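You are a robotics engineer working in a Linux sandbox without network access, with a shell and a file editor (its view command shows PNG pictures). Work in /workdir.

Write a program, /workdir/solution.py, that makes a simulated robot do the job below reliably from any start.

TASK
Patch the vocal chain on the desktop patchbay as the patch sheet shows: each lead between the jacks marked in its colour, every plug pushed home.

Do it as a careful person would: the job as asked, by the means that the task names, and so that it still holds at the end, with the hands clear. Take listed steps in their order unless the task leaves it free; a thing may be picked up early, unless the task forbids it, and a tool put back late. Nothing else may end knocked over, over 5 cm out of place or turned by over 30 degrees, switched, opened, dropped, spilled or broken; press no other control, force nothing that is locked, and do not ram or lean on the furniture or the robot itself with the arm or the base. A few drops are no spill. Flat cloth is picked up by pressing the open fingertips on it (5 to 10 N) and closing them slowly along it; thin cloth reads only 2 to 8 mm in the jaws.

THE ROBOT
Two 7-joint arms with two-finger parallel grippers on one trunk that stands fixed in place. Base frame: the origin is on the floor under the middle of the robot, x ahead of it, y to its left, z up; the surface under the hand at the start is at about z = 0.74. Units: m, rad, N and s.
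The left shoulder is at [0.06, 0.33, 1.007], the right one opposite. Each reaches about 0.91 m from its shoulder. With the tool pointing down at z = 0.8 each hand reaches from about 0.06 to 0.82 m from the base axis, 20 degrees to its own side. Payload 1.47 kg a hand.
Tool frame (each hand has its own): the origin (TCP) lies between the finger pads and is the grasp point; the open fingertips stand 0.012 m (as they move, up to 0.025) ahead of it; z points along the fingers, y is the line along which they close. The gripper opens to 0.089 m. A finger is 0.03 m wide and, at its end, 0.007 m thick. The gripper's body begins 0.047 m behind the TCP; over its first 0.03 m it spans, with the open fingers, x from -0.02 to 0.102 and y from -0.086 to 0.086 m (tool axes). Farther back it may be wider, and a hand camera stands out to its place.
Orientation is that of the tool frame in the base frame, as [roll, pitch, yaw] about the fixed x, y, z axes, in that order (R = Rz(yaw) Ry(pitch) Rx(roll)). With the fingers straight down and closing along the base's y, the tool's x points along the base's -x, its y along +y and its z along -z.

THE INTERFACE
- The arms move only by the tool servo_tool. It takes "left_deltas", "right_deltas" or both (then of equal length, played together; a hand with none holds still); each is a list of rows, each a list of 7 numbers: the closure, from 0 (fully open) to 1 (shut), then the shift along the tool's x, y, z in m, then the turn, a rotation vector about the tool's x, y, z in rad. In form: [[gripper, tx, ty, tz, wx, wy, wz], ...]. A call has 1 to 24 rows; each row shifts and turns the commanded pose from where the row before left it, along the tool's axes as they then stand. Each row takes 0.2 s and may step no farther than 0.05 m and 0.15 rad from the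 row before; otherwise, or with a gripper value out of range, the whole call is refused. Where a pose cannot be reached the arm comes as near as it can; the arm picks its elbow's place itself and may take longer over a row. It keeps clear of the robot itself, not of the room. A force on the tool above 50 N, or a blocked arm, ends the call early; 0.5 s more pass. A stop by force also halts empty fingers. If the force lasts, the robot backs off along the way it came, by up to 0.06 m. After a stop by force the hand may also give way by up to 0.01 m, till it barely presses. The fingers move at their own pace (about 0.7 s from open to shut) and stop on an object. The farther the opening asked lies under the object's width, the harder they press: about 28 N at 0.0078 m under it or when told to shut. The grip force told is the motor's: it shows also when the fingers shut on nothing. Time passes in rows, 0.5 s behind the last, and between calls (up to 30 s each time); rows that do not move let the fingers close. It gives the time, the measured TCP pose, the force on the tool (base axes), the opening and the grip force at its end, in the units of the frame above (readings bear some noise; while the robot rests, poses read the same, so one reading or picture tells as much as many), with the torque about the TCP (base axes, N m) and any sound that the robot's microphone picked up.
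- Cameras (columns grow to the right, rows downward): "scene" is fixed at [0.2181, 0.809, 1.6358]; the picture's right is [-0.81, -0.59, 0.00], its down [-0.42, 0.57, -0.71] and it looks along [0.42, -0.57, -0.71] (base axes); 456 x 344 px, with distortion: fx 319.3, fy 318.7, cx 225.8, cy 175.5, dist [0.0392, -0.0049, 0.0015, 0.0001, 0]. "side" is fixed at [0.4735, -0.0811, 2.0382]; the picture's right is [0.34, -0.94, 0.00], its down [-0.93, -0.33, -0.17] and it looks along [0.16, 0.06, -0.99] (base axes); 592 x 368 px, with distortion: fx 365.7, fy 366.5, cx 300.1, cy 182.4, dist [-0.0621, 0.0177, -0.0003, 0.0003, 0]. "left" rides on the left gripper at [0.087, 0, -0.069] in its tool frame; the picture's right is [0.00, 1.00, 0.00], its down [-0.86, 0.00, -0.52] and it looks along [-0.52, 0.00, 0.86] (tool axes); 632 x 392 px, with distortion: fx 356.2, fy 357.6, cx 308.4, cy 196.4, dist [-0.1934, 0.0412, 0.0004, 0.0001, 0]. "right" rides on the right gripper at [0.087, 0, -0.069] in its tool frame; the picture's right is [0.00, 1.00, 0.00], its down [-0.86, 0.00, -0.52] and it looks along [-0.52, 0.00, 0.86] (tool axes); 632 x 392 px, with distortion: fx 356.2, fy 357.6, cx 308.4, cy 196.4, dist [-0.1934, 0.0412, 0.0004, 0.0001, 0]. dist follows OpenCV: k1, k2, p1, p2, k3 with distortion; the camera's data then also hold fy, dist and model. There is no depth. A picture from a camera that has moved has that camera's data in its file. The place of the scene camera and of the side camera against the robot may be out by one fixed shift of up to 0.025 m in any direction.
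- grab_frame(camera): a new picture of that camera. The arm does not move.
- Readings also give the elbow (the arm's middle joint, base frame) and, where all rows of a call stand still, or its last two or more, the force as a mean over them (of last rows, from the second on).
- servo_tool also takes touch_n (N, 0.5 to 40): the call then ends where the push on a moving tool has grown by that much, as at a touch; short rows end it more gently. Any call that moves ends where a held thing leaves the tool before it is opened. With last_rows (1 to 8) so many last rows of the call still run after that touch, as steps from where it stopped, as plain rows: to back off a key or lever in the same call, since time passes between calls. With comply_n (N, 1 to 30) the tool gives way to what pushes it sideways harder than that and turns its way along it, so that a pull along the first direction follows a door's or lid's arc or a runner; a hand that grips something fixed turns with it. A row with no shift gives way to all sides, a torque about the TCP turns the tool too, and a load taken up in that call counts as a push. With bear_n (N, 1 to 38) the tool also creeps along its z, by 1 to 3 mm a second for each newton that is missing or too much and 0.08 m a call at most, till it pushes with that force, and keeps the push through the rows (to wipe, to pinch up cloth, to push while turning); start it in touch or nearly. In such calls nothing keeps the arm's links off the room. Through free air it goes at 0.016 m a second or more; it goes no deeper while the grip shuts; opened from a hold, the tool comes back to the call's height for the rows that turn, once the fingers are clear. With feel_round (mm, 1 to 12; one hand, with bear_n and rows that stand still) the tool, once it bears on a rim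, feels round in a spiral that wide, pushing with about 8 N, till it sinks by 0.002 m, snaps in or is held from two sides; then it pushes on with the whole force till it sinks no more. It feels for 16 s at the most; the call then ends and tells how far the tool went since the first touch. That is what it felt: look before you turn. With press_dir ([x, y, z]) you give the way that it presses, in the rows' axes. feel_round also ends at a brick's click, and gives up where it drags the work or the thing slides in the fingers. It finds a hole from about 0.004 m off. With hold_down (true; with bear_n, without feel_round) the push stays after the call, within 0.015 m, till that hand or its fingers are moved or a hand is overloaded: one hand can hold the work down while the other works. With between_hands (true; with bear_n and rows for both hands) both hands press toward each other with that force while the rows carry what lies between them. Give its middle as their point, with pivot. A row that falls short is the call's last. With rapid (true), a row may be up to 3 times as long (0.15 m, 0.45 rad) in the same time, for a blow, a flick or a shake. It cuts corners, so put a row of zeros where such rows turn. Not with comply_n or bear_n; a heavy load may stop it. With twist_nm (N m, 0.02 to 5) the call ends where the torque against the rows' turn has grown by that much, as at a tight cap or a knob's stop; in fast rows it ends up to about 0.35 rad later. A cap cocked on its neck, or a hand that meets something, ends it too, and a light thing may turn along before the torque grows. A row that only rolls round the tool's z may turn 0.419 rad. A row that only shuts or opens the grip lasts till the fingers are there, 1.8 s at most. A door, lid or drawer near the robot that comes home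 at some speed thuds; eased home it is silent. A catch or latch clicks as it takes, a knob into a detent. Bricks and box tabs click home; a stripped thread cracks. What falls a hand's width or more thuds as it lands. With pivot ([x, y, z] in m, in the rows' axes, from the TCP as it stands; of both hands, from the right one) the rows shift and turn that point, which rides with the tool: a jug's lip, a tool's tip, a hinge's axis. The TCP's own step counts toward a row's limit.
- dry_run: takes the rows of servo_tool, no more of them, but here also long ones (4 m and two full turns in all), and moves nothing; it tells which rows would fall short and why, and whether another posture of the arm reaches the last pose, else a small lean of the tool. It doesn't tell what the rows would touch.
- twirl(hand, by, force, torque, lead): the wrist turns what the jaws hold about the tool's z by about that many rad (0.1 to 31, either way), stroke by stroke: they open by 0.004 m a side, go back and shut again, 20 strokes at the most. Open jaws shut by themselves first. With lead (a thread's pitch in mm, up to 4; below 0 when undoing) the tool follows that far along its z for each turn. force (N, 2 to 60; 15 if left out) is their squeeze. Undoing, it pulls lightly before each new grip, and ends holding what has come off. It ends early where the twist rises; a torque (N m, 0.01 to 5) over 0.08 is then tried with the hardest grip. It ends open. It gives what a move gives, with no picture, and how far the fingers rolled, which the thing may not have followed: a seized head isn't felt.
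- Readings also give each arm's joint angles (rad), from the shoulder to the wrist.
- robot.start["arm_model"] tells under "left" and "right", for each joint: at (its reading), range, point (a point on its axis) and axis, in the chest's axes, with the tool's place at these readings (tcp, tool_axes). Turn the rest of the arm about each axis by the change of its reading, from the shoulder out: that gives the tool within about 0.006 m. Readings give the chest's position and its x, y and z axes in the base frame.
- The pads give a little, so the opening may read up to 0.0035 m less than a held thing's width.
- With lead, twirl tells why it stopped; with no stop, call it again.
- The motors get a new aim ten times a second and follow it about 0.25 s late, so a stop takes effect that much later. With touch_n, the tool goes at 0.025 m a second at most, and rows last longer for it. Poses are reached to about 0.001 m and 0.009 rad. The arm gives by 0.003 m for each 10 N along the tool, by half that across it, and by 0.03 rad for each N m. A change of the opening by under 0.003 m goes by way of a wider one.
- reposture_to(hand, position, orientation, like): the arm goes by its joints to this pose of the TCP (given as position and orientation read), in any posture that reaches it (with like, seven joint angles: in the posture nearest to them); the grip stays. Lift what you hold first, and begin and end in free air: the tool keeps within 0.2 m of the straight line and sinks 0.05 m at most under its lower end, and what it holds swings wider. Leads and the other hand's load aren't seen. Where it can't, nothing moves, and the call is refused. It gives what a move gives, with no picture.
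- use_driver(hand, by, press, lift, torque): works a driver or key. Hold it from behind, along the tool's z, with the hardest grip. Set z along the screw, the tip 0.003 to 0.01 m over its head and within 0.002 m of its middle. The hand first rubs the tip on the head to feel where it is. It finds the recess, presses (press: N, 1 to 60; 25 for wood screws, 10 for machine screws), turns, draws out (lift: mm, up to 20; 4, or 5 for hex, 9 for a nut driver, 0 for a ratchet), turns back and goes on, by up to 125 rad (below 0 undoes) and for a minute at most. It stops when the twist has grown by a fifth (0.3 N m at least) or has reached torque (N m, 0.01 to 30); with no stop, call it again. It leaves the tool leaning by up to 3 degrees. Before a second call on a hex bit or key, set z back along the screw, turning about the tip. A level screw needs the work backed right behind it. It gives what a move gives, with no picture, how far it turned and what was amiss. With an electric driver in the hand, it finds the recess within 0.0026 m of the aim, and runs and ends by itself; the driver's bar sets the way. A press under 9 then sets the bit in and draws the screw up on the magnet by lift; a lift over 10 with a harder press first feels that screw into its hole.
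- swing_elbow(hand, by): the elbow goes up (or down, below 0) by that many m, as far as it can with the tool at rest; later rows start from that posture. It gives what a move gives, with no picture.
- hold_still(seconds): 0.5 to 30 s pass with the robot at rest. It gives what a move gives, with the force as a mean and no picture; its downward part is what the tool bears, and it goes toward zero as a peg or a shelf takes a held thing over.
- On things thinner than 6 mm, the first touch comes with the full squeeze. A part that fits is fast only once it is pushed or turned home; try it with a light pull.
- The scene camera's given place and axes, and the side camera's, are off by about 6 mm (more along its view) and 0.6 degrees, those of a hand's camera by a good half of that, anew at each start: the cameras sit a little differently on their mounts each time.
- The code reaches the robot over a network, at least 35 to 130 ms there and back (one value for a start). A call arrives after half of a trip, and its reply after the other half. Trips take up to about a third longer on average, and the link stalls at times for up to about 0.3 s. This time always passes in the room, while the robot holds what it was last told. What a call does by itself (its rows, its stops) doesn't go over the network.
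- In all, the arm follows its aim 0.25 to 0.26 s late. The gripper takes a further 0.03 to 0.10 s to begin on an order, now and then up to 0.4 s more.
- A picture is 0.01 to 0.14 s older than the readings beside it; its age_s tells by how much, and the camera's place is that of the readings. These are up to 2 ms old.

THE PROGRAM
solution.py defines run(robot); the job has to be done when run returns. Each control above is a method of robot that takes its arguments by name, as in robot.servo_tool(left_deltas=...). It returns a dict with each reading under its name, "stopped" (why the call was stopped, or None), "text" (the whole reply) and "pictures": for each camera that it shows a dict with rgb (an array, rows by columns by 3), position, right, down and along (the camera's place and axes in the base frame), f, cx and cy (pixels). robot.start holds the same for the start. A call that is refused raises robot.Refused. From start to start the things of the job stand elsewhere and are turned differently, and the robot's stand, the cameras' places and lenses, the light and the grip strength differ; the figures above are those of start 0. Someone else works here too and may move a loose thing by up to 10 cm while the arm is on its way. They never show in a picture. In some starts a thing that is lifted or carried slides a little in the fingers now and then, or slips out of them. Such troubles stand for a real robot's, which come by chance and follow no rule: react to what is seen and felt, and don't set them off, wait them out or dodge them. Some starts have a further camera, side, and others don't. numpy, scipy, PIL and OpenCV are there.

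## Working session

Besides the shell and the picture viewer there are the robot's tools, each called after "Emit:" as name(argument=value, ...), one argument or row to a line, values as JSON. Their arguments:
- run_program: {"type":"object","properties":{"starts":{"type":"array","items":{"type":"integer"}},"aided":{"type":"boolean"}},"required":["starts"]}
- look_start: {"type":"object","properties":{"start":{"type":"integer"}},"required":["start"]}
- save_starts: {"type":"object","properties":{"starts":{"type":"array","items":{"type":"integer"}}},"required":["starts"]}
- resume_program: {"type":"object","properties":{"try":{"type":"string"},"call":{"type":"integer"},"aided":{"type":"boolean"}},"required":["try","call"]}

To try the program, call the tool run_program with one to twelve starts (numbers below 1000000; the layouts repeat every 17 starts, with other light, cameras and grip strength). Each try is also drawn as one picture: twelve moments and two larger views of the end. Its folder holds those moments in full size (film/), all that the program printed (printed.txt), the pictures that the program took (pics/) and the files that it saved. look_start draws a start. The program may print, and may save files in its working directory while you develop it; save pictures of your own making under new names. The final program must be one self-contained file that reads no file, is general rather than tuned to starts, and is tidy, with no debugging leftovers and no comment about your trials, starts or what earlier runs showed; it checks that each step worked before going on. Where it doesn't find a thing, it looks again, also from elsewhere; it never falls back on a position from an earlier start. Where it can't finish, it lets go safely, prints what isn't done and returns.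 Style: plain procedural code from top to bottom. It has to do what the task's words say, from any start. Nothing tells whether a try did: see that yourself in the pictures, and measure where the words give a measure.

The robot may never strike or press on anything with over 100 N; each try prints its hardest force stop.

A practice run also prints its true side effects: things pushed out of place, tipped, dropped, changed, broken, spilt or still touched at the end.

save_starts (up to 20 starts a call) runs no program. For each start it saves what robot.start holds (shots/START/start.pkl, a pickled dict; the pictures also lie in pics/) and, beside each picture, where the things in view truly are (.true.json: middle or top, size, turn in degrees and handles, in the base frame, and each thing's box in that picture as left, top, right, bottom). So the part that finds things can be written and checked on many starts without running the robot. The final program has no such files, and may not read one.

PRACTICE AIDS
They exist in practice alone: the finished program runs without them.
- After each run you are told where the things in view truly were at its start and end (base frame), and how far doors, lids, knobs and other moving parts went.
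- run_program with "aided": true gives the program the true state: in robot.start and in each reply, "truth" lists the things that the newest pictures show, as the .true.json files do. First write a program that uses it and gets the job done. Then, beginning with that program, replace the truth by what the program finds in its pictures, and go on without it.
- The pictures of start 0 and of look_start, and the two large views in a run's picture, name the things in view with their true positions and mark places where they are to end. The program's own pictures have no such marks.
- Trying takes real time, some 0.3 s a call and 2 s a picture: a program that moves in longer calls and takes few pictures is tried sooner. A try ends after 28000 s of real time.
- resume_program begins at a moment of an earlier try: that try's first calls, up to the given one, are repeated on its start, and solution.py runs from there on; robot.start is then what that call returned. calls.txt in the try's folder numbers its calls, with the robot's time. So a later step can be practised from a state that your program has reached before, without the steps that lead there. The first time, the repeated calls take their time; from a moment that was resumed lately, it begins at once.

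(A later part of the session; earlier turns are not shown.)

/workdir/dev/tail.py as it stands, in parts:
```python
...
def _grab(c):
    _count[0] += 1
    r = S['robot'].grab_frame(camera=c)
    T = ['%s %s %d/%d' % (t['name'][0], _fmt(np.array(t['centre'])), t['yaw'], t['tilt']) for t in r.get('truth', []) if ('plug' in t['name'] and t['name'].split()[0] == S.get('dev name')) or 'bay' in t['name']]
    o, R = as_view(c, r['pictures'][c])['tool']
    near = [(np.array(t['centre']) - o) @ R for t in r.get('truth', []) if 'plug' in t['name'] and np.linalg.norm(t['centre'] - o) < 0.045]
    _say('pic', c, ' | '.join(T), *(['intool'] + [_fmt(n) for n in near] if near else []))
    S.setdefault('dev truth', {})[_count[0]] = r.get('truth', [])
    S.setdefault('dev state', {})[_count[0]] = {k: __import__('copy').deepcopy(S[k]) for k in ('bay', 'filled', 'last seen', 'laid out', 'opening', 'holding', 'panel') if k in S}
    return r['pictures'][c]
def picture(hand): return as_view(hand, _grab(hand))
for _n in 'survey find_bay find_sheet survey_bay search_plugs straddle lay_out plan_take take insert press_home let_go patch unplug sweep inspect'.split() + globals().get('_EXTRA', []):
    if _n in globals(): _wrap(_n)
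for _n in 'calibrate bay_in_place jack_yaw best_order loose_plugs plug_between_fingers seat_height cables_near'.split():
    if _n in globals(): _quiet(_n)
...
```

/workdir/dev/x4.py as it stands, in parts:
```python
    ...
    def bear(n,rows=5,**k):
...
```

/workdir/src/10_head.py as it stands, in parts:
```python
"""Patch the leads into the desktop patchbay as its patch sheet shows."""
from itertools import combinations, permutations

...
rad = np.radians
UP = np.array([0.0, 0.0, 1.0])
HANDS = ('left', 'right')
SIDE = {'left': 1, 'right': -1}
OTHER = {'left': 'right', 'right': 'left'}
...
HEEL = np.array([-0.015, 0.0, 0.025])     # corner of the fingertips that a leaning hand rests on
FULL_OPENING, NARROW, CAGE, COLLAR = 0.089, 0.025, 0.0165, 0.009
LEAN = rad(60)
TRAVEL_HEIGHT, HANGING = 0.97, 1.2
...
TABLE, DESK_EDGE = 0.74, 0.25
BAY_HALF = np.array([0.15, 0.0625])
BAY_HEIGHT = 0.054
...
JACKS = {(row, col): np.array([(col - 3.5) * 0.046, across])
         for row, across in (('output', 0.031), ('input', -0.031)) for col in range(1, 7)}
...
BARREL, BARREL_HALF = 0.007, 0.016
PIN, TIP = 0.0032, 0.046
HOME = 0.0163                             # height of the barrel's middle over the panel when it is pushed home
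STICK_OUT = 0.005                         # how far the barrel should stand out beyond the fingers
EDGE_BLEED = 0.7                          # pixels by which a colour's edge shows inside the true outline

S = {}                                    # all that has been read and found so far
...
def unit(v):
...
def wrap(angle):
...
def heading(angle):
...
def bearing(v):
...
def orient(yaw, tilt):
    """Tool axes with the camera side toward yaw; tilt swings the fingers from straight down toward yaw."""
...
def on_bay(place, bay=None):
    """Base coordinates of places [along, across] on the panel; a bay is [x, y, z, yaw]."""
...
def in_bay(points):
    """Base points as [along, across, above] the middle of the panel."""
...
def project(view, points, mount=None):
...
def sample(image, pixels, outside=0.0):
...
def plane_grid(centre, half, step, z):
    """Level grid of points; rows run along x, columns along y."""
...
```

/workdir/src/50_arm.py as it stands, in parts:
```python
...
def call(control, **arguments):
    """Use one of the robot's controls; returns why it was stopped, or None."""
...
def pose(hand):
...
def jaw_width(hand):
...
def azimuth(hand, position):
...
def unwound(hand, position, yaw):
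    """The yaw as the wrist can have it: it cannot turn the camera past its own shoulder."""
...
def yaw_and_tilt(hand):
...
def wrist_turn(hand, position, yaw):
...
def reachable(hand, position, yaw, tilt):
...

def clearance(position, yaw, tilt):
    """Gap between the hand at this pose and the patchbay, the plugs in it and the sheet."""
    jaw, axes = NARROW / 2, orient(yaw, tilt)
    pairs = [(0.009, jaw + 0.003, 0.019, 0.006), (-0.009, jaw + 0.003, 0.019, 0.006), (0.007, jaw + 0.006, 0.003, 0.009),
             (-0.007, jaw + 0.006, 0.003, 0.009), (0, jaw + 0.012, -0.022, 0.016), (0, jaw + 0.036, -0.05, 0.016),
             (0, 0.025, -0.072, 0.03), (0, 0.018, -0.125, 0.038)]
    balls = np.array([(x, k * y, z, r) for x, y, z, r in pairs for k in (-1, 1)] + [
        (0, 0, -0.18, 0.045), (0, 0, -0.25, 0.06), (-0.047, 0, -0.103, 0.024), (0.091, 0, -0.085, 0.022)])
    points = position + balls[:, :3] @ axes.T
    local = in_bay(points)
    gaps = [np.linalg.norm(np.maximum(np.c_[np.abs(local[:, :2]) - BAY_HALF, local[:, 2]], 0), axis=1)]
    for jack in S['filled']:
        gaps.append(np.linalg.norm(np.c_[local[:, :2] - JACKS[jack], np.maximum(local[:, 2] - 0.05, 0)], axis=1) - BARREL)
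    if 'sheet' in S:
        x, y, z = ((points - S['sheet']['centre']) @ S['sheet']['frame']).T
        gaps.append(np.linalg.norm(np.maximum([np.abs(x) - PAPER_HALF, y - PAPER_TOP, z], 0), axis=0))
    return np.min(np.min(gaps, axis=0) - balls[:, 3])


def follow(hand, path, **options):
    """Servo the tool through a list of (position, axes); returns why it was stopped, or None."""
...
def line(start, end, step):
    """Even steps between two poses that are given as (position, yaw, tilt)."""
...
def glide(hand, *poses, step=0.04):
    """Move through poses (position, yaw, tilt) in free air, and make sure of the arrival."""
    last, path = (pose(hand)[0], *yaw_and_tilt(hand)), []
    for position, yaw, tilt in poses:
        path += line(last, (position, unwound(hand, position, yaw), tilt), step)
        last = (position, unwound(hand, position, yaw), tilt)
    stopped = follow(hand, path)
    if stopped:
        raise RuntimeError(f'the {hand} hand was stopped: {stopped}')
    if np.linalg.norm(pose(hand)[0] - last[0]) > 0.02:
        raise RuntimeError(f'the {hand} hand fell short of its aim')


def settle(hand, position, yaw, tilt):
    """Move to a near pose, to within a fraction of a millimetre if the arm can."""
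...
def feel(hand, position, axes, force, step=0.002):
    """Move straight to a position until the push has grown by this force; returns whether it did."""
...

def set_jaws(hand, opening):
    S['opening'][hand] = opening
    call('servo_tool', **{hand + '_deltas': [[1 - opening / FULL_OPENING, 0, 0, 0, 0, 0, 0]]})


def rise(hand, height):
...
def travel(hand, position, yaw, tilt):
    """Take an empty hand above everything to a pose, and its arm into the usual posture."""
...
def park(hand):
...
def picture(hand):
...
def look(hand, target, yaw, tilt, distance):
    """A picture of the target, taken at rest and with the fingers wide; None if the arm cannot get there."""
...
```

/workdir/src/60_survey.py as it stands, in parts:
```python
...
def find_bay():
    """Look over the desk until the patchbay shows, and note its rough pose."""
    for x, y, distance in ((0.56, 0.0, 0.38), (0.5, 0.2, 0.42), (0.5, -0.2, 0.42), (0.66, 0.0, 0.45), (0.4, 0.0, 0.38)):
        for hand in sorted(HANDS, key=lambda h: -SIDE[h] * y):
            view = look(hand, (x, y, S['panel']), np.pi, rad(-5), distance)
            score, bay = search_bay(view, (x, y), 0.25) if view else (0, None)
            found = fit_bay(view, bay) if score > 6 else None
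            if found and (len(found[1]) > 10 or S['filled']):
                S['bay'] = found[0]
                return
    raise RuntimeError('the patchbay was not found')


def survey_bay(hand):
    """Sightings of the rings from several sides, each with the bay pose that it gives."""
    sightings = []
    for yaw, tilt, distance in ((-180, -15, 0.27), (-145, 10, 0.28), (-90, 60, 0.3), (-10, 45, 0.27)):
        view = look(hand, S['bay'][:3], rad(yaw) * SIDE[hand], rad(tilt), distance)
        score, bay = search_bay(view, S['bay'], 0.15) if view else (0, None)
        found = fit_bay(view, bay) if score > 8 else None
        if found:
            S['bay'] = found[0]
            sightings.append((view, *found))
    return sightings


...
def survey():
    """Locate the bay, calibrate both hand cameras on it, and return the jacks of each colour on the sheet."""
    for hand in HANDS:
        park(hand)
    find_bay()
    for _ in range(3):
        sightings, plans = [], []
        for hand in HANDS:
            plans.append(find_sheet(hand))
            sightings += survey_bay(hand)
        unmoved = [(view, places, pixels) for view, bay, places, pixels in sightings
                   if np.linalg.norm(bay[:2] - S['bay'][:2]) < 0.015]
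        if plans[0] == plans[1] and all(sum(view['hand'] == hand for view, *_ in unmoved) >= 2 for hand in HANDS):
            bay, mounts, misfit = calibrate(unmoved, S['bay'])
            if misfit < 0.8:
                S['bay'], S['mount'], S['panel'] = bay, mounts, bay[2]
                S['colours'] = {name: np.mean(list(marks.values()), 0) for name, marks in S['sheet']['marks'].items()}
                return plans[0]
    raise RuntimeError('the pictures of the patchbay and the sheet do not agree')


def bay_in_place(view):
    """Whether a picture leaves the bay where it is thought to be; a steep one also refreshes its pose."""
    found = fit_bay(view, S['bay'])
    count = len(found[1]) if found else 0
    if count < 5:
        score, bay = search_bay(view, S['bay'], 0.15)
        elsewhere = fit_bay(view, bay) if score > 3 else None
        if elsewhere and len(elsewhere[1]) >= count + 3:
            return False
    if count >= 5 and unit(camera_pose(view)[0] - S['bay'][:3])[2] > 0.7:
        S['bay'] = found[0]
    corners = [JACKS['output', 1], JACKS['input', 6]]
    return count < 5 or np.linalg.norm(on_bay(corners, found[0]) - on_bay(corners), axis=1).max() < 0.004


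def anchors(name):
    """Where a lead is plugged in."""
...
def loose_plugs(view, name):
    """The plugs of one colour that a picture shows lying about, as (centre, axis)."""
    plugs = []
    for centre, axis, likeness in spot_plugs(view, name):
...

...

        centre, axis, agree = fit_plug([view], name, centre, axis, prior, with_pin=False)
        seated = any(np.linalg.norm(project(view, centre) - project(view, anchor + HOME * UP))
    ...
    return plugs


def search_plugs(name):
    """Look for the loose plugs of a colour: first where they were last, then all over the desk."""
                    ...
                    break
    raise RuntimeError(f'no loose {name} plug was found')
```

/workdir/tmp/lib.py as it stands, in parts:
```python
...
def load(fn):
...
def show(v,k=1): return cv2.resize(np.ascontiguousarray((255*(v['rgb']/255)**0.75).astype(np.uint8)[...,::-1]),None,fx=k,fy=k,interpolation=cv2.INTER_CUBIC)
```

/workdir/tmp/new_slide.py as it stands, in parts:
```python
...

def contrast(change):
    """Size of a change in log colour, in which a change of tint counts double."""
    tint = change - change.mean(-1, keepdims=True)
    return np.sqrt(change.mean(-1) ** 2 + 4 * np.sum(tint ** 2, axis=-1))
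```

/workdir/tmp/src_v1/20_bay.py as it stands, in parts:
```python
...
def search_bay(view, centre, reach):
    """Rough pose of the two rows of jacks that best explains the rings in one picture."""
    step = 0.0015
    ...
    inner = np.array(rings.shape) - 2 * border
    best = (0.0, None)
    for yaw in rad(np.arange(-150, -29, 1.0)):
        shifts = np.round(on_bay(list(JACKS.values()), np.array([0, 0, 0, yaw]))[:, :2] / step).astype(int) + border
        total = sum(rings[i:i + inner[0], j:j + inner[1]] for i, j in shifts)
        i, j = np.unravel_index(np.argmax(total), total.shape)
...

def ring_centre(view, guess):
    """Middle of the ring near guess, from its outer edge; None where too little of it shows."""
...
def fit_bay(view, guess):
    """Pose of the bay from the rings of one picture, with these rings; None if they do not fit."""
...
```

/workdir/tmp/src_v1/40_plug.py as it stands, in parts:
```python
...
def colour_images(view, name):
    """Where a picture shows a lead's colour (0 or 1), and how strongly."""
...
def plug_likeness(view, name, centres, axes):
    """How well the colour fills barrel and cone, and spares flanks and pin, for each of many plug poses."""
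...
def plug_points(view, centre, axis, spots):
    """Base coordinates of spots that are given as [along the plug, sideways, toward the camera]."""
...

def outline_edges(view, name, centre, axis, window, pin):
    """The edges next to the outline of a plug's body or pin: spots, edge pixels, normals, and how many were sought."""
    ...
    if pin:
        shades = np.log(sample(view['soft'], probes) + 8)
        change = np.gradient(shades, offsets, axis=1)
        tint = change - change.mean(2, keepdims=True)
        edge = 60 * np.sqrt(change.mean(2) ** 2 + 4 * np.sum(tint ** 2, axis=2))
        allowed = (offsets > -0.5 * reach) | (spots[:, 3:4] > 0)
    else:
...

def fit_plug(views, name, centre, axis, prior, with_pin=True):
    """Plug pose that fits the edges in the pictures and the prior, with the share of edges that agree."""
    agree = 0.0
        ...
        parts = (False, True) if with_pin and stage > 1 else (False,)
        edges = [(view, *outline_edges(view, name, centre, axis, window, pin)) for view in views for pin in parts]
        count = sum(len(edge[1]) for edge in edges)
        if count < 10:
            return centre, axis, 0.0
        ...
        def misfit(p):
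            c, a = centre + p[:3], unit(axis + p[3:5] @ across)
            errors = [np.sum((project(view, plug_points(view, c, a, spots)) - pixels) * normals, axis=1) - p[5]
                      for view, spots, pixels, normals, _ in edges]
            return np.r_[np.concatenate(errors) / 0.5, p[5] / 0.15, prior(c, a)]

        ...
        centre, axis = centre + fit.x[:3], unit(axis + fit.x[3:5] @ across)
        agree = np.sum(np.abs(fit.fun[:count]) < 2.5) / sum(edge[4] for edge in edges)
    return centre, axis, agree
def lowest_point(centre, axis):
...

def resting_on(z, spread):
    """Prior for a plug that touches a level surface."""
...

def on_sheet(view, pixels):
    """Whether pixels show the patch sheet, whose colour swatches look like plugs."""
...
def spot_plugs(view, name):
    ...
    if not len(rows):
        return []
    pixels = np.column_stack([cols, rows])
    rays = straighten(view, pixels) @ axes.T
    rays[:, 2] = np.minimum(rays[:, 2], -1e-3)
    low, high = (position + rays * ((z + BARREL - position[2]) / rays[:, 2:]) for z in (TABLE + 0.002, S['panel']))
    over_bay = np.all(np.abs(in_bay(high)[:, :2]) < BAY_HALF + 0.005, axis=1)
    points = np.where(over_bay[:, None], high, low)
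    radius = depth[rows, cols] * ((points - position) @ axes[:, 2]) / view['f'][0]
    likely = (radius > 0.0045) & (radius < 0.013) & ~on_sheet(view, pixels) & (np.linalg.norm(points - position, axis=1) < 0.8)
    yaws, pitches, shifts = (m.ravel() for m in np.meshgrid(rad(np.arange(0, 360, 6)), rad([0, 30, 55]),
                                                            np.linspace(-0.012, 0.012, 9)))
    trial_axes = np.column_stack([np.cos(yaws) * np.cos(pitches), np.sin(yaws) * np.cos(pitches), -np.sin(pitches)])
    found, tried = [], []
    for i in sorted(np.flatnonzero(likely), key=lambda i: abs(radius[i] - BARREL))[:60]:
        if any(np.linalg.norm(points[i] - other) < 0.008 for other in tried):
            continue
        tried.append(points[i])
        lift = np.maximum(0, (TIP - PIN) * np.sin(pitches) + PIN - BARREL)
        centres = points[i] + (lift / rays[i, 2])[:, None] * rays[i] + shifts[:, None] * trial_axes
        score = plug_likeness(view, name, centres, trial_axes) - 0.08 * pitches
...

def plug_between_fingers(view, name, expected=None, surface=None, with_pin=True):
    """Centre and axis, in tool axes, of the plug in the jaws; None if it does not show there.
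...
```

```bash
cd /workdir && cp -r src tmp/src_v2 && python - <<'EOF'
import re
def sub(fn, old, new, count=1):
    s=open(fn).read(); assert old in s, (fn, old); open(fn,'w').write(s.replace(old,new,count))
H='src/10_head.py'
sub(H,"from itertools import combinations, permutations","from itertools import combinations, permutations, product")
sub(H,"0.089, 0.025, 0.0165, 0.009","0.089, 0.025, 0.018, 0.009")
sub(H,"""STICK_OUT = 0.005                         # how far the barrel should stand out beyond the fingers
""","""USUAL_HOLD = np.array([-0.0075, 0.0, 0.0235]), np.array([0.47, 0.0, 0.883])    # a held plug, in tool axes
""")

A='src/50_arm.py'
sub(A,"""    stopped = follow(hand, path)
    if stopped:
        raise""","""    stopped = follow(hand, path)
    if not stopped and np.linalg.norm(pose(hand)[0] - last[0]) > 0.005:
        stopped = follow(hand, line((pose(hand)[0], *yaw_and_tilt(hand)), last, step))
    if stopped:
        raise""")
sub(A,"""def set_jaws(hand, opening):""",'''def bear(hand, force, **options):
    """Press straight down with shut fingers."""
    call('servo_tool', **{hand + '_deltas': [[1, 0, 0, 0, 0, 0, 0]] * 6}, bear_n=force,
         press_dir=(-UP @ pose(hand)[1]).tolist(), **options)


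def set_jaws(hand, opening):''')

P='src/40_plug.py'
sub(P,"""        shades = np.log(sample(view['soft'], probes) + 8)
        change = np.gradient(shades, offsets, axis=1)
        tint = change - change.mean(2, keepdims=True)
        edge = 60 * np.sqrt(change.mean(2) ** 2 + 4 * np.sum(tint ** 2, axis=2))
""","""        edge = 60 * contrast(np.gradient(np.log(sample(view['soft'], probes) + 8), offsets, axis=1))
""")
sub(P,"""def outline_edges(""",'''def contrast(change):
    """Size of a change in log colour, in which a change of tint counts double."""
    tint = change - change.mean(-1, keepdims=True)
    return np.sqrt(change.mean(-1) ** 2 + 4 * np.sum(tint ** 2, axis=-1))


def outline_edges(''')
s=open(P).read(); s=s[:s.index("def plug_between_fingers")]
s+='''def plug_between_fingers(view, name):
    """Centre and axis, in tool axes, of a plug that lies on the table in the jaws; None if it does not show there."""
    origin, frame = view['tool']
    x, z, angle = (m.ravel() for m in np.meshgrid(np.arange(-0.03, 0.031, 0.002), np.arange(-0.006, 0.043, 0.003),
                                                  rad(np.arange(-30, 121, 10))))
    centres = origin + np.column_stack([x, 0 * x, z]) @ frame.T
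    axes = np.column_stack([np.sin(angle), 0 * x, np.cos(angle)]) @ frame.T
    score = plug_likeness(view, name, centres, axes) - 10 * np.abs(centres[:, 2] - BARREL - TABLE) - 0.2 * np.abs(axes[:, 2])

    def prior(centre, axis):
        return [(centre - origin) @ frame[:, 1] / 0.002, axis @ frame[:, 1] / 0.1,
                (lowest_point(centre, axis) - TABLE) / 0.0003, axis[2] / 0.15]

    centre, axis, agree = fit_plug(view, name, centres[np.argmax(score)], axes[np.argmax(score)], prior, True)
    if agree < 0.55 or plug_likeness(view, name, centre[None], axis[None])[0] < 0.55:
        return None
    return (centre - origin) @ frame, axis @ frame


def plug_after_sliding(view, name, held, with_pin):
    """The pose in the jaws of a plug that points down, sought round the pose it had; None if it does not show."""
    origin, frame = view['tool']
    along, across, swing = (m.reshape(-1, 1) for m in np.meshgrid(
        np.linspace(-0.008, 0.008, 41), np.linspace(-0.003, 0.003, 5), rad(np.linspace(-20, 20, 81))))
    front = unit(np.cross([0, 1, 0], held[1]))
    centres, axes = held[0] + along * held[1] + across * front, np.cos(swing) * held[1] + np.sin(swing) * front
    fronts, side = np.cos(swing) * front - np.sin(swing) * held[1], np.cross(held[1], front)
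    shades, fan = np.log(view['soft'] + 8), rad(np.linspace(-1, 1, 9))[:, None]

    def pixels(points):
        return project(view, origin + points @ frame.T)

    def step_over_rim(image, at, full):
        rim = pixels((centres + at * axes)[:, None] + BARREL * (np.sin(45 * fan) * side + np.cos(45 * fan) * fronts[:, None]))
        return np.tanh((sample(image, rim + [0, 1.2]) - sample(image, rim - [0, 1.2])) / full).mean(1)

    # The barrel's rear rim catches the light, its colour ends at the front rim, and the pin is of one shade.
    scores = [step_over_rim(shades.mean(2), -0.0155, 0.9),
              step_over_rim(colour_images(view, name)[1] / (view['soft'].mean(2) + 8), 0.0151, 0.4)]
    if with_pin:
        ball = (centres + (TIP - PIN) * axes)[:, None]
        own = sample(shades, pixels(ball - np.linspace(0, 0.008, 5)[:, None] * axes[:, None])).mean(1, keepdims=True)
        radius = np.linalg.norm(pixels(ball + PIN * side) - pixels(ball), axis=2, keepdims=True)
        arc = np.hstack([np.sin(70 * fan), -np.cos(70 * fan)])
        inside, outside = (np.tanh(contrast(sample(shades, pixels(ball) + (radius + k) * arc) - own) / 0.3).mean(1)
                           for k in (-1.6, 1.0))
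        scores.append(1.5 * (outside - inside))
    best = np.argmax(np.sum(scores, axis=0) - np.sum(np.hstack([along / 0.015, across / 0.005, swing / 0.7]) ** 2, axis=1))
    if min(score[best] for score in scores) < 0.15:
        return None
    moved = np.linalg.norm(centres[best] - held[0] + TIP * (axes[best] - held[1]))
    return (centres[best], axes[best]) if moved > 0.0022 else held


def plug_in_jack(view, name, jack):
    """How much a picture looks like a plug in this jack, and how far that stands proud (None if it is unclear)."""
    place = on_bay(JACKS[jack]) + HOME * UP
    centres = place + np.linspace(-0.002, 0.024, 14)[:, None] * UP
    likeness = plug_likeness(view, name, centres, np.tile(-UP, (len(centres), 1)))
    centre, _, agree = fit_plug(view, name, centres[np.argmax(likeness)], -UP,
                                lambda c, a: [*(c - place)[:2] / 0.0005, *a[:2] / 0.02], False)
    return likeness.max(), centre[2] - place[2] if likeness.max() > 0.6 and agree > 0.5 else None
'''
a=s.index("def resting_on"); b=s.index("def on_sheet"); s=s[:a]+s[b:]
s=s.replace('''def fit_plug(views, name, centre, axis, prior, with_pin=True):
    """Plug pose that fits the edges in the pictures and the prior''','''def fit_plug(view, name, centre, axis, prior, with_pin):
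    """Plug pose that fits the edges in a picture and the prior''')
s=s.replace("""        edges = [(view, *outline_edges(view, name, centre, axis, window, pin)) for view in views for pin in parts]
        count = sum(len(edge[1]) for edge in edges)
        if count < 10:""","""        spots, pixels, normals, sought = zip(*[outline_edges(view, name, centre, axis, window, pin) for pin in parts])
        spots, pixels, normals = np.vstack(spots), np.vstack(pixels), np.vstack(normals)
        if len(spots) < 10:""")
s=s.replace("""            errors = [np.sum((project(view, plug_points(view, c, a, spots)) - pixels) * normals, axis=1) - p[5]
                      for view, spots, pixels, normals, _ in edges]
            return np.r_[np.concatenate(errors) / 0.5,""","""            errors = np.sum((project(view, plug_points(view, c, a, spots)) - pixels) * normals, axis=1) - p[5]
            return np.r_[errors / 0.5,""")
s=s.replace("np.sum(np.abs(fit.fun[:count]) < 2.5) / sum(edge[4] for edge in edges)","np.sum(np.abs(fit.fun[:len(spots)]) < 2.5) / sum(sought)")
open(P,'w').write(s)

B='src/20_bay.py'
sub(B,'''"""Rough pose of the two rows of jacks that best explains the rings in one picture."""''','''"""Rough pose of the bay that best explains the rings in one picture, and what share of the free jacks show."""''')
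sub(B,"""    best = (0.0, None)
""","""    free = [place for jack, place in JACKS.items() if jack not in S['filled']]
    best = (0.0, None)
""")
sub(B,"on_bay(list(JACKS.values()), np.array([0, 0, 0, yaw]))","on_bay(free, np.array([0, 0, 0, yaw]))")
sub(B,"for i, j in shifts)","for i, j in shifts) / len(free)")

V='src/60_survey.py'
sub(V,"""            found = fit_bay(view, bay) if score > 6 else None
            if found and (len(found[1]) > 10 or S['filled']):""","""            found = fit_bay(view, bay) if score > 0.5 else None
            if found and len(found[1]) >= len(JACKS) - 1 - 1.5 * len(S['filled']):""")
sub(V,"if score > 8 else","if score > 0.66 else")
sub(V,"if score > 3 else","if score > 0.4 else")
sub(V,"fit_plug([view], name, centre, axis, prior, with_pin=False)","fit_plug(view, name, centre, axis, prior, False)")
sub(V,"""    raise RuntimeError(f'no loose {name} plug was found')
""",'''    return []


def inspect_plugs():
    """Look at the plugs in the bay, and note those that stand proud or have come out."""
    unsure = dict(S['filled'])
    for hand, yaw in (('left', -175), ('left', -140), ('right', 140), ('right', 175)):
        view = look(hand, S['bay'][:3] + 0.02 * UP, rad(yaw), rad(-15), 0.35) if unsure else None
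        if view and not bay_in_place(view):
            raise RuntimeError('the patchbay has moved')
        for jack, name in list(unsure.items()) if view else []:
            likeness, proud = plug_in_jack(view, name, jack)
            if likeness < 0.25 and ring_centre(view, on_bay(JACKS[jack])) is not None:
                del S['filled'][jack], unsure[jack]
            elif proud is not None:
                S['proud'][jack] = proud if proud > 0.003 else 0.0
                if not S['proud'][jack]:
                    del unsure[jack]
''')
EOF
cat > src/70_handle.py <<'EOF'


# ---------------------------------------------------------------- picking plugs up

def leaning_at(centre, yaw, tilt=LEAN):
    """The hand's pose as it rolls back along a plug that lies on the table, its heel next to the barrel."""
    heel = np.r_[centre[:2], TABLE + 0.0012] - (0.003 + (BARREL - 0.0012) * (LEAN - tilt)) * heading(yaw)
    return heel - orient(yaw, tilt) @ HEEL, yaw, tilt


def over_plug(centre, yaw, height=0.0):
    """The upright hand's pose with its fingertips round a plug's barrel, or this much above that."""
    return np.r_[leaning_at(centre, yaw, 0.0)[0][:2], centre[2] + HEEL[2] - 0.0052 + height], yaw, 0.0


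def can_pick(hand, centre, yaw):
    return (clearance(*over_plug(centre, yaw, 0.003)) > 0.003
            and all(reachable(hand, *over_plug(centre, yaw, height)) for height in (0, 0.1)))


def can_lean(hand, centre, yaw):
    poses = [leaning_at(centre, yaw, tilt) for tilt in (0, LEAN / 2, LEAN)]
    return (centre[0] + min(0, TIP * np.cos(yaw)) > DESK_EDGE + 0.04
            and all(clearance(*goal) > 0.02 for goal in poses) and all(reachable(hand, *goal) for goal in poses))


def straddle(hand, name, centre, axis, backward):
    """Lower the fingers round a loose plug, with the camera over its tip or, if backward, over its cable.

    Returns the plug's centre and the hand's yaw."""
    def aim(height):
        return over_plug(centre, bearing(axis) + np.pi * backward, height)

    park(OTHER[hand])
    rise(hand, TRAVEL_HEIGHT)
    S['opening'][hand] = NARROW
    travel(hand, *aim(0.1))
    height = 0.1
    for _ in range(6):
        plugs = [plug for plug in loose_plugs(picture(hand), name) if np.linalg.norm(plug[0] - centre) < 0.03]
        if not plugs:
            raise RuntimeError(f'the {name} plug is not where it was seen')
        seen = min(plugs, key=lambda plug: np.linalg.norm(plug[0] - centre))
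        steady = np.linalg.norm((seen[0] - centre)[:2]) < 0.006 and abs(wrap(bearing(seen[1]) - bearing(axis))) < 0.15
        centre, axis = seen
        S['last seen'][name] = centre
        if not can_pick(hand, centre, aim(0)[1]):
            raise RuntimeError(f'the {hand} hand cannot get at the {name} plug')
        if steady and height < 0.1:
            break
        height = 0.05 if steady else height
        glide(hand, aim(height))
    settle(hand, *aim(0.016))
    position, yaw, _ = aim(0)
    if feel(hand, position, orient(yaw, 0), 4):
        if pose(hand)[0][2] > position[2] + 0.004:
            raise RuntimeError(f'the fingers met something above the {name} plug')
        glide(hand, (pose(hand)[0] + 0.001 * UP, yaw, 0))
    return centre, yaw


def grip(hand, name, tilt):
    """Shut the fingers on a barrel; tilt is the hand's at which the plug will lie level."""
    set_jaws(hand, 0.0)
    if not 0.0105 < jaw_width(hand) < 0.0165:
        set_jaws(hand, NARROW)
        raise RuntimeError(f'the fingers did not close on the barrel of the {name} plug')
    S['holding'][hand] = name, tilt


def release(hand, opening):
    S['holding'].pop(hand, None)
    set_jaws(hand, opening)


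def set_down(hand, centre, yaw, step=0.02):
    """Take the held plug straight to a place on the table, and lower it there."""
    name, tilt = S['holding'][hand]
    position, _, _ = leaning_at(centre, yaw, tilt)
    glide(hand, (position + 0.015 * UP, yaw, tilt), step=step)
    if feel(hand, position, orient(yaw, tilt), 4):
        glide(hand, (pose(hand)[0] + 0.0005 * UP, yaw, tilt))
    S['last seen'][name] = centre


def lane(y):
    """The point at this y of the free strip of table in front of the patchbay."""
    front = on_bay([(-BAY_HALF[0], -BAY_HALF[1]), (BAY_HALF[0], -BAY_HALF[1])])[:, 0]
    return np.array([np.clip(front.min() - 0.09, DESK_EDGE + 0.06, 0.41), y, TABLE + BARREL])


def pick_any(name, plugs):
    """Grip whichever of these plugs a hand can get at; returns the hand, and whether it holds the plug backward."""
    for backward, (centre, axis) in product((True, False), sorted(plugs, key=lambda plug: abs(plug[0][1]))):
        for hand in sorted(HANDS, key=lambda h: -SIDE[h] * centre[1]):
            if can_pick(hand, centre, bearing(axis) + np.pi * backward):
                straddle(hand, name, centre, axis, backward)
                grip(hand, name, 0.0)
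                return hand, backward
    raise RuntimeError(f'no hand can get at the {name} lead' if plugs else f'the {name} lead was not found')


def lay_out(name, plugs, jack):
    """Lift a whole lead by one plug, out of its jack if need be, and lay it straight in front of the bay."""
    seated = [other for other, colour in S['filled'].items() if colour == name]
    hand, backward = (unplug(seated[0]), False) if seated else pick_any(name, plugs)
    side, position, (yaw, tilt) = SIDE[hand], pose(hand)[0], yaw_and_tilt(hand)
    end = lane(-side * np.clip(0.27 - side * on_bay(JACKS[jack])[1], 0.1, 0.24))
    end_yaw, end_tilt = -side * np.pi / 2 + np.pi * backward, S['holding'][hand][1]
    inward = np.array([0.06, 0.33 * side, position[2]]) - position
    drawn_in = position + unit(inward) * max(0, np.linalg.norm(inward) - 0.44)
    S['laid out'].discard(name)
    glide(hand, (position + 0.12 * UP, yaw, tilt), (np.r_[drawn_in[:2], HANGING + 0.06 * len(seated)], yaw, 0),
          (np.array([end[0], end[1] + 0.34 * side, HANGING]), end_yaw, end_tilt), step=0.025)
    call('hold_still', seconds=1.0)
    set_down(hand, end, end_yaw)
    release(hand, NARROW + 0.01)
    S['laid out'].add(name)


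def plan_take(name, jack, centre, axis):
    """How to lean over a plug: the hand, whether it picks it backward, and where it first moves it (or None).

    A plug that is picked backward is only moved, to be taken afresh."""
    options = []
    leaners = [hand for hand in HANDS if jack_yaw(hand, jack, USUAL_HOLD) is not None]
    places = [place for place in plane_grid((0.4, centre[1]), (0.12, 0.24), 0.02, TABLE + BARREL).reshape(-1, 3)]
    for hand, backward, leaner in product(HANDS, (False, True), leaners):
        if (leaner != hand and not backward) or not can_pick(hand, centre, bearing(axis) + np.pi * backward):
            continue
        start = unwound(hand, centre, bearing(axis) + np.pi * backward)
        strain = max(0.0, wrist_turn(hand, centre, start) - rad(140)) + 0.6 * backward
        if not backward and centre[2] < TABLE + 0.013 and abs(start + SIDE[hand] * np.pi / 2) < rad(50):
            options.append((strain, hand, False, leaner, None))
        for yaw, place in product(-SIDE[leaner] * rad(np.arange(60, 121, 15)), places):
            rear, spin = place - 0.08 * heading(yaw), abs(unwound(hand, place, yaw + np.pi * backward) - start)
            if spin < rad(135) and all(np.linalg.norm((rear - anchor)[:2]) < 0.2 for anchor in anchors(name)):
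                swing = np.linalg.norm(rear - centre + 0.08 * heading(bearing(axis)))
                options.append((0.03 + strain + swing + 0.06 * spin, hand, backward, leaner, (place, yaw)))
    for _, hand, backward, leaner, elsewhere in sorted(options, key=lambda option: option[0]):
        place, yaw = elsewhere or (centre, bearing(axis))
        if can_lean(leaner, place, yaw) and can_pick(hand, place, yaw + np.pi * backward):
            return hand, backward, elsewhere
    return None


def move_plug(hand, name, centre, yaw, place, new_yaw):
    """Carry the plug that the fingers straddle to a place on the table, over the bay if that is in the way."""
    grip(hand, name, 0.0)
    crosses = np.any(np.all(np.abs(in_bay(np.linspace(centre, place, 12))[:, :2]) < BAY_HALF + 0.02, axis=1))
    height = S['panel'] + 0.07 if crosses else centre[2] + 0.02
    glide(hand, over_plug(np.r_[centre[:2], height], yaw), over_plug(np.r_[place[:2], height], new_yaw), step=0.02)
    set_down(hand, place, new_yaw)


def firmly_held(held):
    """Whether the barrel is well between the fingers, and points far enough out of them."""
    centre, axis = held
    stands_out = (centre - HEEL * [-1, 1, 1]) @ axis + BARREL_HALF
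    return -0.005 < stands_out < 0.012 and rad(5) < np.arctan2(axis[0], axis[2]) < rad(42)


def take(hand, name, centre, yaw):
    """Lean back and grip the straddled plug so that it points away from the hand; returns its pose in the tool."""
    release(hand, CAGE)
    glide(hand, *[leaning_at(centre, yaw, tilt) for tilt in np.linspace(0, LEAN, 11)[1:]])
    grip(hand, name, LEAN)
    held = plug_between_fingers(picture(hand), name)
    if held is None or not firmly_held(held):
        release(hand, NARROW)
        raise RuntimeError(f'the {name} plug sits badly in the fingers')
    return held


# ---------------------------------------------------------------- plugging in

def over_jack(jack, held, yaw, height, back=0.0):
    """The hand's pose at which the held plug is upright, its tip this high over a jack or back from it."""
    tilt = -np.arctan2(held[1][0], held[1][2])
    tip = on_bay(JACKS[jack]) + height * UP + back * heading(yaw)
    return tip - orient(yaw, tilt) @ (held[0] + TIP * held[1]), yaw, tilt


def on_shoulder(jack, yaw, proud):
    """The hand's pose with the ends of its fingers on top of the barrel of a plug that stands this far proud."""
    tilt = rad(-10)
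    return on_bay(JACKS[jack]) + (HOME + BARREL_HALF + proud) * UP - orient(yaw, tilt) @ [-0.003, 0, HEEL[2]], yaw, tilt


def tip_height(hand, held):
    origin, axes = pose(hand)
    return (origin + axes @ (held[0] + TIP * held[1]))[2] - S['panel']


def jack_yaw(hand, jack, held):
    """The hand's yaw at a jack: its camera to the front of the bay, as far as wrist and other plugs allow."""
    options = []
    for change in rad(np.arange(-60, 61, 10)):
        position, yaw, tilt = over_jack(jack, held, S['bay'][3] - np.pi / 2 + change, -0.02)
        own_way = SIDE[hand] * wrap(yaw - azimuth(hand, position)) < 0
        if own_way and wrist_turn(hand, position, yaw) < rad(155) and reachable(hand, position, yaw, tilt):
            options.append((min(clearance(position, yaw, tilt, jack), 0.006) - 0.003 * abs(change), yaw))
    return max(options)[1] if options else None


def check_hold(hand, name, jack, held, at_jack):
    """Look at the bay and the held plug; returns the plug's pose in the tool, corrected if it has slid."""
    view = picture(hand)
    if not bay_in_place(view):
        raise RuntimeError('the patchbay has moved')
    ring = ring_centre(view, on_bay(JACKS[jack])) if at_jack else None
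    if ring is not None:
        S['bay'][:2] += (ring - on_bay(JACKS[jack]))[:2]
    held = plug_after_sliding(view, name, held, not at_jack) or plug_after_sliding(view, name, held, False)
    if held is None or not firmly_held(held):
        raise RuntimeError(f'the {name} plug has slid in the fingers')
    return held


def enter(hand, name, jack, held, yaw):
    """Slide the held plug into its jack as far as it goes easily; returns its depth, or None if it missed."""
    def depth():
        now = plug_after_sliding(picture(hand), name, held, False)
        upright = now is not None and (pose(hand)[1] @ now[1])[2] < -np.cos(rad(8))
        return -tip_height(hand, now) if upright else 0.0

    settle(hand, *over_jack(jack, held, yaw, 0.004))
    position, _, tilt = over_jack(jack, held, yaw, -0.009)
    if feel(hand, position, orient(yaw, tilt), 5, step=0.001) and tip_height(hand, held) > -0.004:
        bear(hand, 10, feel_round=4)
        if depth() < 0.003:
            return None
    feel(hand, pose(hand)[0] - (tip_height(hand, held) + 0.022) * UP, orient(yaw, tilt), 12)
    reached = depth()
    return reached if reached > 0.01 else None


def insert(hand, name, jack, held):
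    """Carry the held plug to its jack, set it in and let go of it."""
    position, (yaw, tilt) = pose(hand)[0], yaw_and_tilt(hand)
    way = [(position + 0.07 * UP, yaw, tilt)]
    yaw = jack_yaw(hand, jack, held) or jack_yaw(hand, jack, USUAL_HOLD)
    for _ in range(3):
        glide(hand, *way, over_jack(jack, held, yaw, 0.06, JACKS[jack][1] + BAY_HALF[1] + 0.05), step=0.025)
        held = check_hold(hand, name, jack, held, False)
        glide(hand, over_jack(jack, held, yaw, 0.06), over_jack(jack, held, yaw, 0.015), step=0.02)
        held = check_hold(hand, name, jack, held, True)
        depth = enter(hand, name, jack, held, yaw)
        if depth:
            release(hand, NARROW)
            S['filled'][jack], S['proud'][jack] = name, TIP - HOME - depth
            S['last seen'][name] = lane(on_bay(JACKS[jack])[1])
            glide(hand, (pose(hand)[0] + 0.025 * UP, *yaw_and_tilt(hand)), on_shoulder(jack, yaw, S['proud'][jack] + 0.008))
            return
        way = [over_jack(jack, held, yaw, 0.06)]
    raise RuntimeError(f'the {name} plug did not find its jack')


def press_home(hand, jack):
    """Press on top of a plug's barrel, with the fingers round the cone above it, until it is home."""
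    name, (yaw, _) = S['filled'][jack], yaw_and_tilt(hand)
    settle(hand, *on_shoulder(jack, yaw, S['proud'][jack] + 0.006))
    set_jaws(hand, COLLAR)
    home, _, tilt = on_shoulder(jack, yaw, 0.0)
    feel(hand, home - 0.002 * UP, orient(yaw, tilt), 4, step=0.001)
    set_jaws(hand, 0.0)
    there = jaw_width(hand) > 0.006
    for force in (24, 32) if there else ():
        bear(hand, force, comply_n=2)
        proud = pose(hand)[0][2] - home[2]
        S['proud'][jack] = 0.0 if abs(proud) < 0.0015 and jaw_width(hand) < 0.011 else max(proud, 0.012)
        if not S['proud'][jack]:
            break
    set_jaws(hand, NARROW)
    if not there:
        del S['filled'][jack]
        raise RuntimeError(f'the {name} plug did not stay in its jack')


def way_out(position, yaw):
    """Poses that lead away from a plug in the bay, toward the front, where its cable is not."""
    return [(position + ahead * heading(yaw) + up * UP, yaw, rad(tilt))
            for ahead, up, tilt in ((0.025, 0.025, -15), (0.08, 0.07, -25), (0.15, 0.11, -25))]


def approach(jack):
    """Put the fingers of a hand round the cone of the plug in a jack; returns that hand."""
    for hand in sorted(HANDS, key=lambda h: -SIDE[h] * on_bay(JACKS[jack])[1]):
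        yaw = jack_yaw(hand, jack, USUAL_HOLD)
        if yaw is not None:
            goal = on_shoulder(jack, yaw, S['proud'][jack] + 0.008)
            way = way_out(goal[0], yaw)[::-1]
            park(OTHER[hand])
            rise(hand, TRAVEL_HEIGHT)
            S['opening'][hand] = NARROW
            travel(hand, *way[0])
            if not bay_in_place(picture(hand)):
                raise RuntimeError('the patchbay has moved')
            glide(hand, *way[1:], goal, step=0.015)
            return hand
    raise RuntimeError(f'no hand can get at {jack[0]} {jack[1]}')


def unplug(jack):
    """Pull the plug out of a jack; returns the hand that holds it."""
    hand = approach(jack)
    position, yaw, tilt = over_jack(jack, USUAL_HOLD, yaw_and_tilt(hand)[0], S['proud'][jack] + HOME - TIP)
    settle(hand, position, yaw, tilt)
    grip(hand, S['filled'][jack], LEAN)
    if feel(hand, position + 0.05 * UP, orient(yaw, tilt), 40) or jaw_width(hand) < 0.0105:
        release(hand, NARROW)
        S['proud'][jack] = 0.012
        raise RuntimeError(f'the plug did not come out of {jack[0]} {jack[1]}')
    del S['filled'][jack]
    return hand


# ---------------------------------------------------------------- the job

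def attempt(action, *arguments):
    """Run an action; returns whether it went through, and prints what stopped it if not."""
    try:
        action(*arguments)
        return True
    except (RuntimeError, S['robot'].Refused) as trouble:
        print(trouble)
        return False


def put_back(hand):
    """Lay the plug that a hand holds on the table in front of the bay."""
    position, (yaw, _), (_, tilt) = pose(hand)[0], yaw_and_tilt(hand), S['holding'][hand]
    if position[2] > TABLE + 0.035:
        place, yaw = lane(np.clip(position[1], -0.2, 0.2)), -SIDE[hand] * np.pi / 2 if tilt else yaw
        rise(hand, S['panel'] + 0.12)
        glide(hand, (np.r_[place[:2], pose(hand)[0][2]], yaw, tilt), step=0.025)
        set_down(hand, place, yaw)


def let_go():
    """Put down whatever is held, and lift both hands clear."""
    for hand in HANDS:
        if hand in S['holding'] and jaw_width(hand) > 0.003:
            attempt(put_back, hand)
        if S['opening'][hand] < NARROW:
            release(hand, NARROW)
        rise(hand, TRAVEL_HEIGHT)


def is_home(jack):
    return jack in S['filled'] and not S['proud'][jack]


def advance(name, jack, afresh):
    """One step toward having a plug of this colour home in a jack; afresh, its lead is laid out anew."""
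    if jack in S['filled']:
        hand = approach(jack)
    else:
        plugs, plan = search_plugs(name), None
        if plugs and name in S['laid out'] and not afresh:
            centre, axis = min(plugs, key=lambda plug: np.linalg.norm(plug[0] - S['last seen'][name]))
            plan = plan_take(name, jack, centre, axis)
        if plan is None:
            lay_out(name, plugs, jack)
            return
        hand, backward, elsewhere = plan
        centre, yaw = straddle(hand, name, centre, axis, backward)
        if elsewhere:
            move_plug(hand, name, centre, yaw, elsewhere[0], elsewhere[1] + np.pi * backward)
            centre, yaw = elsewhere
        if backward:
            release(hand, NARROW + 0.01)
            return
        insert(hand, name, jack, take(hand, name, centre, yaw))
    press_home(hand, jack)
    glide(hand, *way_out(pose(hand)[0], yaw_and_tilt(hand)[0]), step=0.02)


def patch(name, jacks):
    """Work on one lead until both its plugs are home, or the tries are used up."""
    failures = 0
    for _ in range(14):
        waiting = [jack for jack in jacks if not is_home(jack)]
        if not waiting or failures > 7:
            return
        if not attempt(advance, name, waiting[0], failures in (4, 6)):
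            failures += 1
            attempt(let_go)
            attempt(find_bay)


def best_order(plan):
    """The order of the leads in which the hand least often reaches over a plug to the row behind it."""
    def crowding(order):
        return sum(0.3 ** abs(plan[earlier][0][1] - plan[later][1][1]) for earlier, later in combinations(order, 2))

    return min(permutations(plan), key=crowding)


def run(robot):
    S.update(robot=robot, reading=robot.start, model=robot.start['arm_model'], chest=np.array(robot.start['chest position']),
             mount={hand: np.zeros(6) for hand in HANDS}, opening={hand: FULL_OPENING for hand in HANDS},
             panel=TABLE + BAY_HEIGHT, white={}, filled={}, proud={}, holding={})
    S['last seen'], S['laid out'] = {}, set()
    if attempt(survey) or attempt(survey):
        for _ in range(3):
            for name in best_order(S['plan']):
                patch(name, S['plan'][name])
            if not attempt(inspect_plugs) and attempt(find_bay):
                attempt(inspect_plugs)
            undone = [(name, *jack) for name, jacks in S['plan'].items() for jack in jacks if not is_home(jack)]
            if not undone:
                break
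        for name, row, column in undone:
            print(f'Not done: the {name} plug is not home in {row} {column}.')
    else:
        print('Not done: no lead is patched.')
    attempt(let_go)
    for hand in HANDS:
        attempt(park, hand)
EOF
python - <<'EOF'
def sub(fn, old, new, count=1):
    s=open(fn).read(); assert old in s, (fn, old); open(fn,'w').write(s.replace(old,new,count))
A='/workdir/src/50_arm.py'
sub(A,'''def clearance(position, yaw, tilt):
    """Gap between the hand at this pose and the patchbay, the plugs in it and the sheet."""''','''def clearance(position, yaw, tilt, own_jack=None):
    """Gap between the hand at this pose and the patchbay, the plugs in its other jacks and the sheet."""''')
sub(A,"    for jack in S['filled']:","    for jack in S['filled'].keys() - {own_jack}:")
V='/workdir/src/60_survey.py'
sub(V,"calibrate both hand cameras on it, and return the jacks of each colour on the sheet.","calibrate both hand cameras on it, and read from the sheet the jacks of each colour.")
sub(V,"S['bay'], S['mount'], S['panel'] = bay, mounts, bay[2]","S['bay'], S['mount'], S['panel'], S['plan'] = bay, mounts, bay[2], plans[0]")
sub(V,"                return plans[0]\n","                return\n")
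T='/workdir/dev/tail.py'
sub(T,"'survey find_bay find_sheet survey_bay search_plugs straddle lay_out plan_take take insert press_home let_go patch unplug sweep inspect'","'survey find_bay find_sheet survey_bay search_plugs straddle lay_out plan_take take insert enter press_home let_go advance unplug approach move_plug put_back inspect_plugs'")
sub(T,"'calibrate bay_in_place jack_yaw best_order loose_plugs plug_between_fingers seat_height cables_near'","'calibrate bay_in_place best_order loose_plugs plug_between_fingers plug_after_sliding plug_in_jack'")
sub(T,"'holding', 'panel')","'holding', 'panel', 'proud')")
EOF
./mk.sh && ls shots | head -30
```

```text
0
1
10
11
12
13
14
15
16
2
3
4
5
6
7
8
9
```

```bash
cd /workdir && cat > tmp/u7.py <<'EOF'
exec(open('/workdir/tmp/lib.py').read())
for s in range(17):
    st=pickle.load(open(f'/workdir/shots/{s}/start.pkl','rb'))
    T=[t for f in glob.glob(f'/workdir/shots/{s}/pics/*.true.json') for t in (lambda j: j if isinstance(j,list) else j.get('things',j.get('truth')))(json.load(open(f)))]
    b=[t for t in T if 'bay' in t['name']][0]
    S.update(model=st['arm_model'],chest=np.array(st['chest position']),bay=np.array([*b['centre'][:2],0.7935,rad(b['yaw'])]),panel=0.7935,filled={})
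    out=''
    for j in [('input',6),('output',4),('input',4),('output',2),('input',2),('output',3),('input',3),('output',1)]:
        out+=' '+j[0][0]+str(j[1])+':'+'/'.join('-' if y is None else '%d'%np.degrees(wrap(y-S['bay'][3]+np.pi/2)) for y in [jack_yaw(h,j,USUAL_HOLD) for h in HANDS]); S['filled'][j]='x'
    S['filled']={('input',6):'purple'}; bad=0; tm=0
    for y in (-0.3,-0.2,0.0):
      for a in range(0,360,45):
        t0=time.time(); p=plan_take('purple',('output',4),np.array([0.38,y,0.747]),heading(rad(a+5))); tm=max(tm,time.time()-t0); bad+=p is None
    print(s,np.round(S['bay'][:2],2),b['yaw'],out,'noplan',bad,'%.1fs'%tm)
EOF
python tmp/u7.py
```

```text
0 [0.55 0.02] -76.0  i6:0/-20 o4:0/-9 i4:0/-9 o2:0/0 i2:0/0 o3:0/-9 i3:0/0 o1:0/0 noplan 0 0.3s
1 [0.59 0.03] -93.0  i6:0/0 o4:0/0 i4:0/0 o2:9/0 i2:9/0 o3:9/0 i3:0/0 o1:9/0 noplan 0 0.3s
2 [0.57 0.02] -86.0  i6:0/-9 o4:0/0 i4:0/0 o2:0/0 i2:0/0 o3:0/0 i3:0/0 o1:9/0 noplan 0 0.3s
3 [0.55 0.  ] -101.0  i6:0/0 o4:9/0 i4:0/0 o2:9/0 i2:9/0 o3:9/0 i3:9/0 o1:20/0 noplan 0 0.4s
4 [ 0.57 -0.04] -98.0  i6:0/0 o4:0/0 i4:0/0 o2:9/0 i2:9/0 o3:0/0 i3:0/0 o1:9/0 noplan 0 0.3s
5 [0.56 0.02] -93.0  i6:0/0 o4:0/0 i4:0/0 o2:9/0 i2:9/0 o3:0/0 i3:0/0 o1:9/0 noplan 0 0.3s
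6 [0.56 0.05] -91.0  i6:0/0 o4:0/0 i4:0/0 o2:9/0 i2:9/0 o3:0/0 i3:0/0 o1:9/0 noplan 0 0.3s
7 [0.59 0.02] -83.0  i6:0/-9 o4:0/-9 i4:0/0 o2:0/0 i2:0/0 o3:0/0 i3:0/0 o1:0/0 noplan 0 0.3s
8 [0.59 0.04] -80.0  i6:0/-9 o4:0/-9 i4:0/0 o2:0/0 i2:0/0 o3:0/0 i3:0/0 o1:0/0 noplan 0 0.3s
9 [ 0.64 -0.08] -104.0  i6:0/0 o4:9/0 i4:9/0 o2:9/0 i2:9/0 o3:9/0 i3:9/0 o1:20/0 noplan 0 0.3s
10 [0.58 0.04] -68.0  i6:0/-29 o4:0/-19 i4:0/-19 o2:0/-9 i2:0/-9 o3:0/-9 i3:0/-9 o1:0/-9 noplan 0 0.3s
11 [0.55 0.04] -79.0  i6:0/-9 o4:0/-9 i4:0/0 o2:0/0 i2:0/0 o3:0/0 i3:0/0 o1:0/0 noplan 0 0.3s
12 [ 0.55 -0.02] -94.0  i6:0/0 o4:0/0 i4:0/0 o2:0/0 i2:0/0 o3:0/0 i3:0/0 o1:9/0 noplan 0 0.3s
13 [0.56 0.04] -87.0  i6:0/0 o4:0/0 i4:0/0 o2:0/0 i2:0/0 o3:0/0 i3:0/0 o1:9/0 noplan 0 0.3s
14 [ 0.57 -0.01] -113.0  i6:9/0 o4:20/0 i4:20/0 o2:30/0 i2:20/0 o3:20/0 i3:20/0 o1:30/0 noplan 0 0.2s
15 [ 0.64 -0.03] -110.0  i6:9/0 o4:20/0 i4:9/0 o2:20/0 i2:20/0 o3:20/0 i3:20/0 o1:29/0 noplan 0 0.2s
16 [ 0.57 -0.1 ] -98.0  i6:0/-9 o4:0/0 i4:0/0 o2:0/0 i2:0/0 o3:0/0 i3:0/0 o1:9/0 noplan 0 0.2s
```

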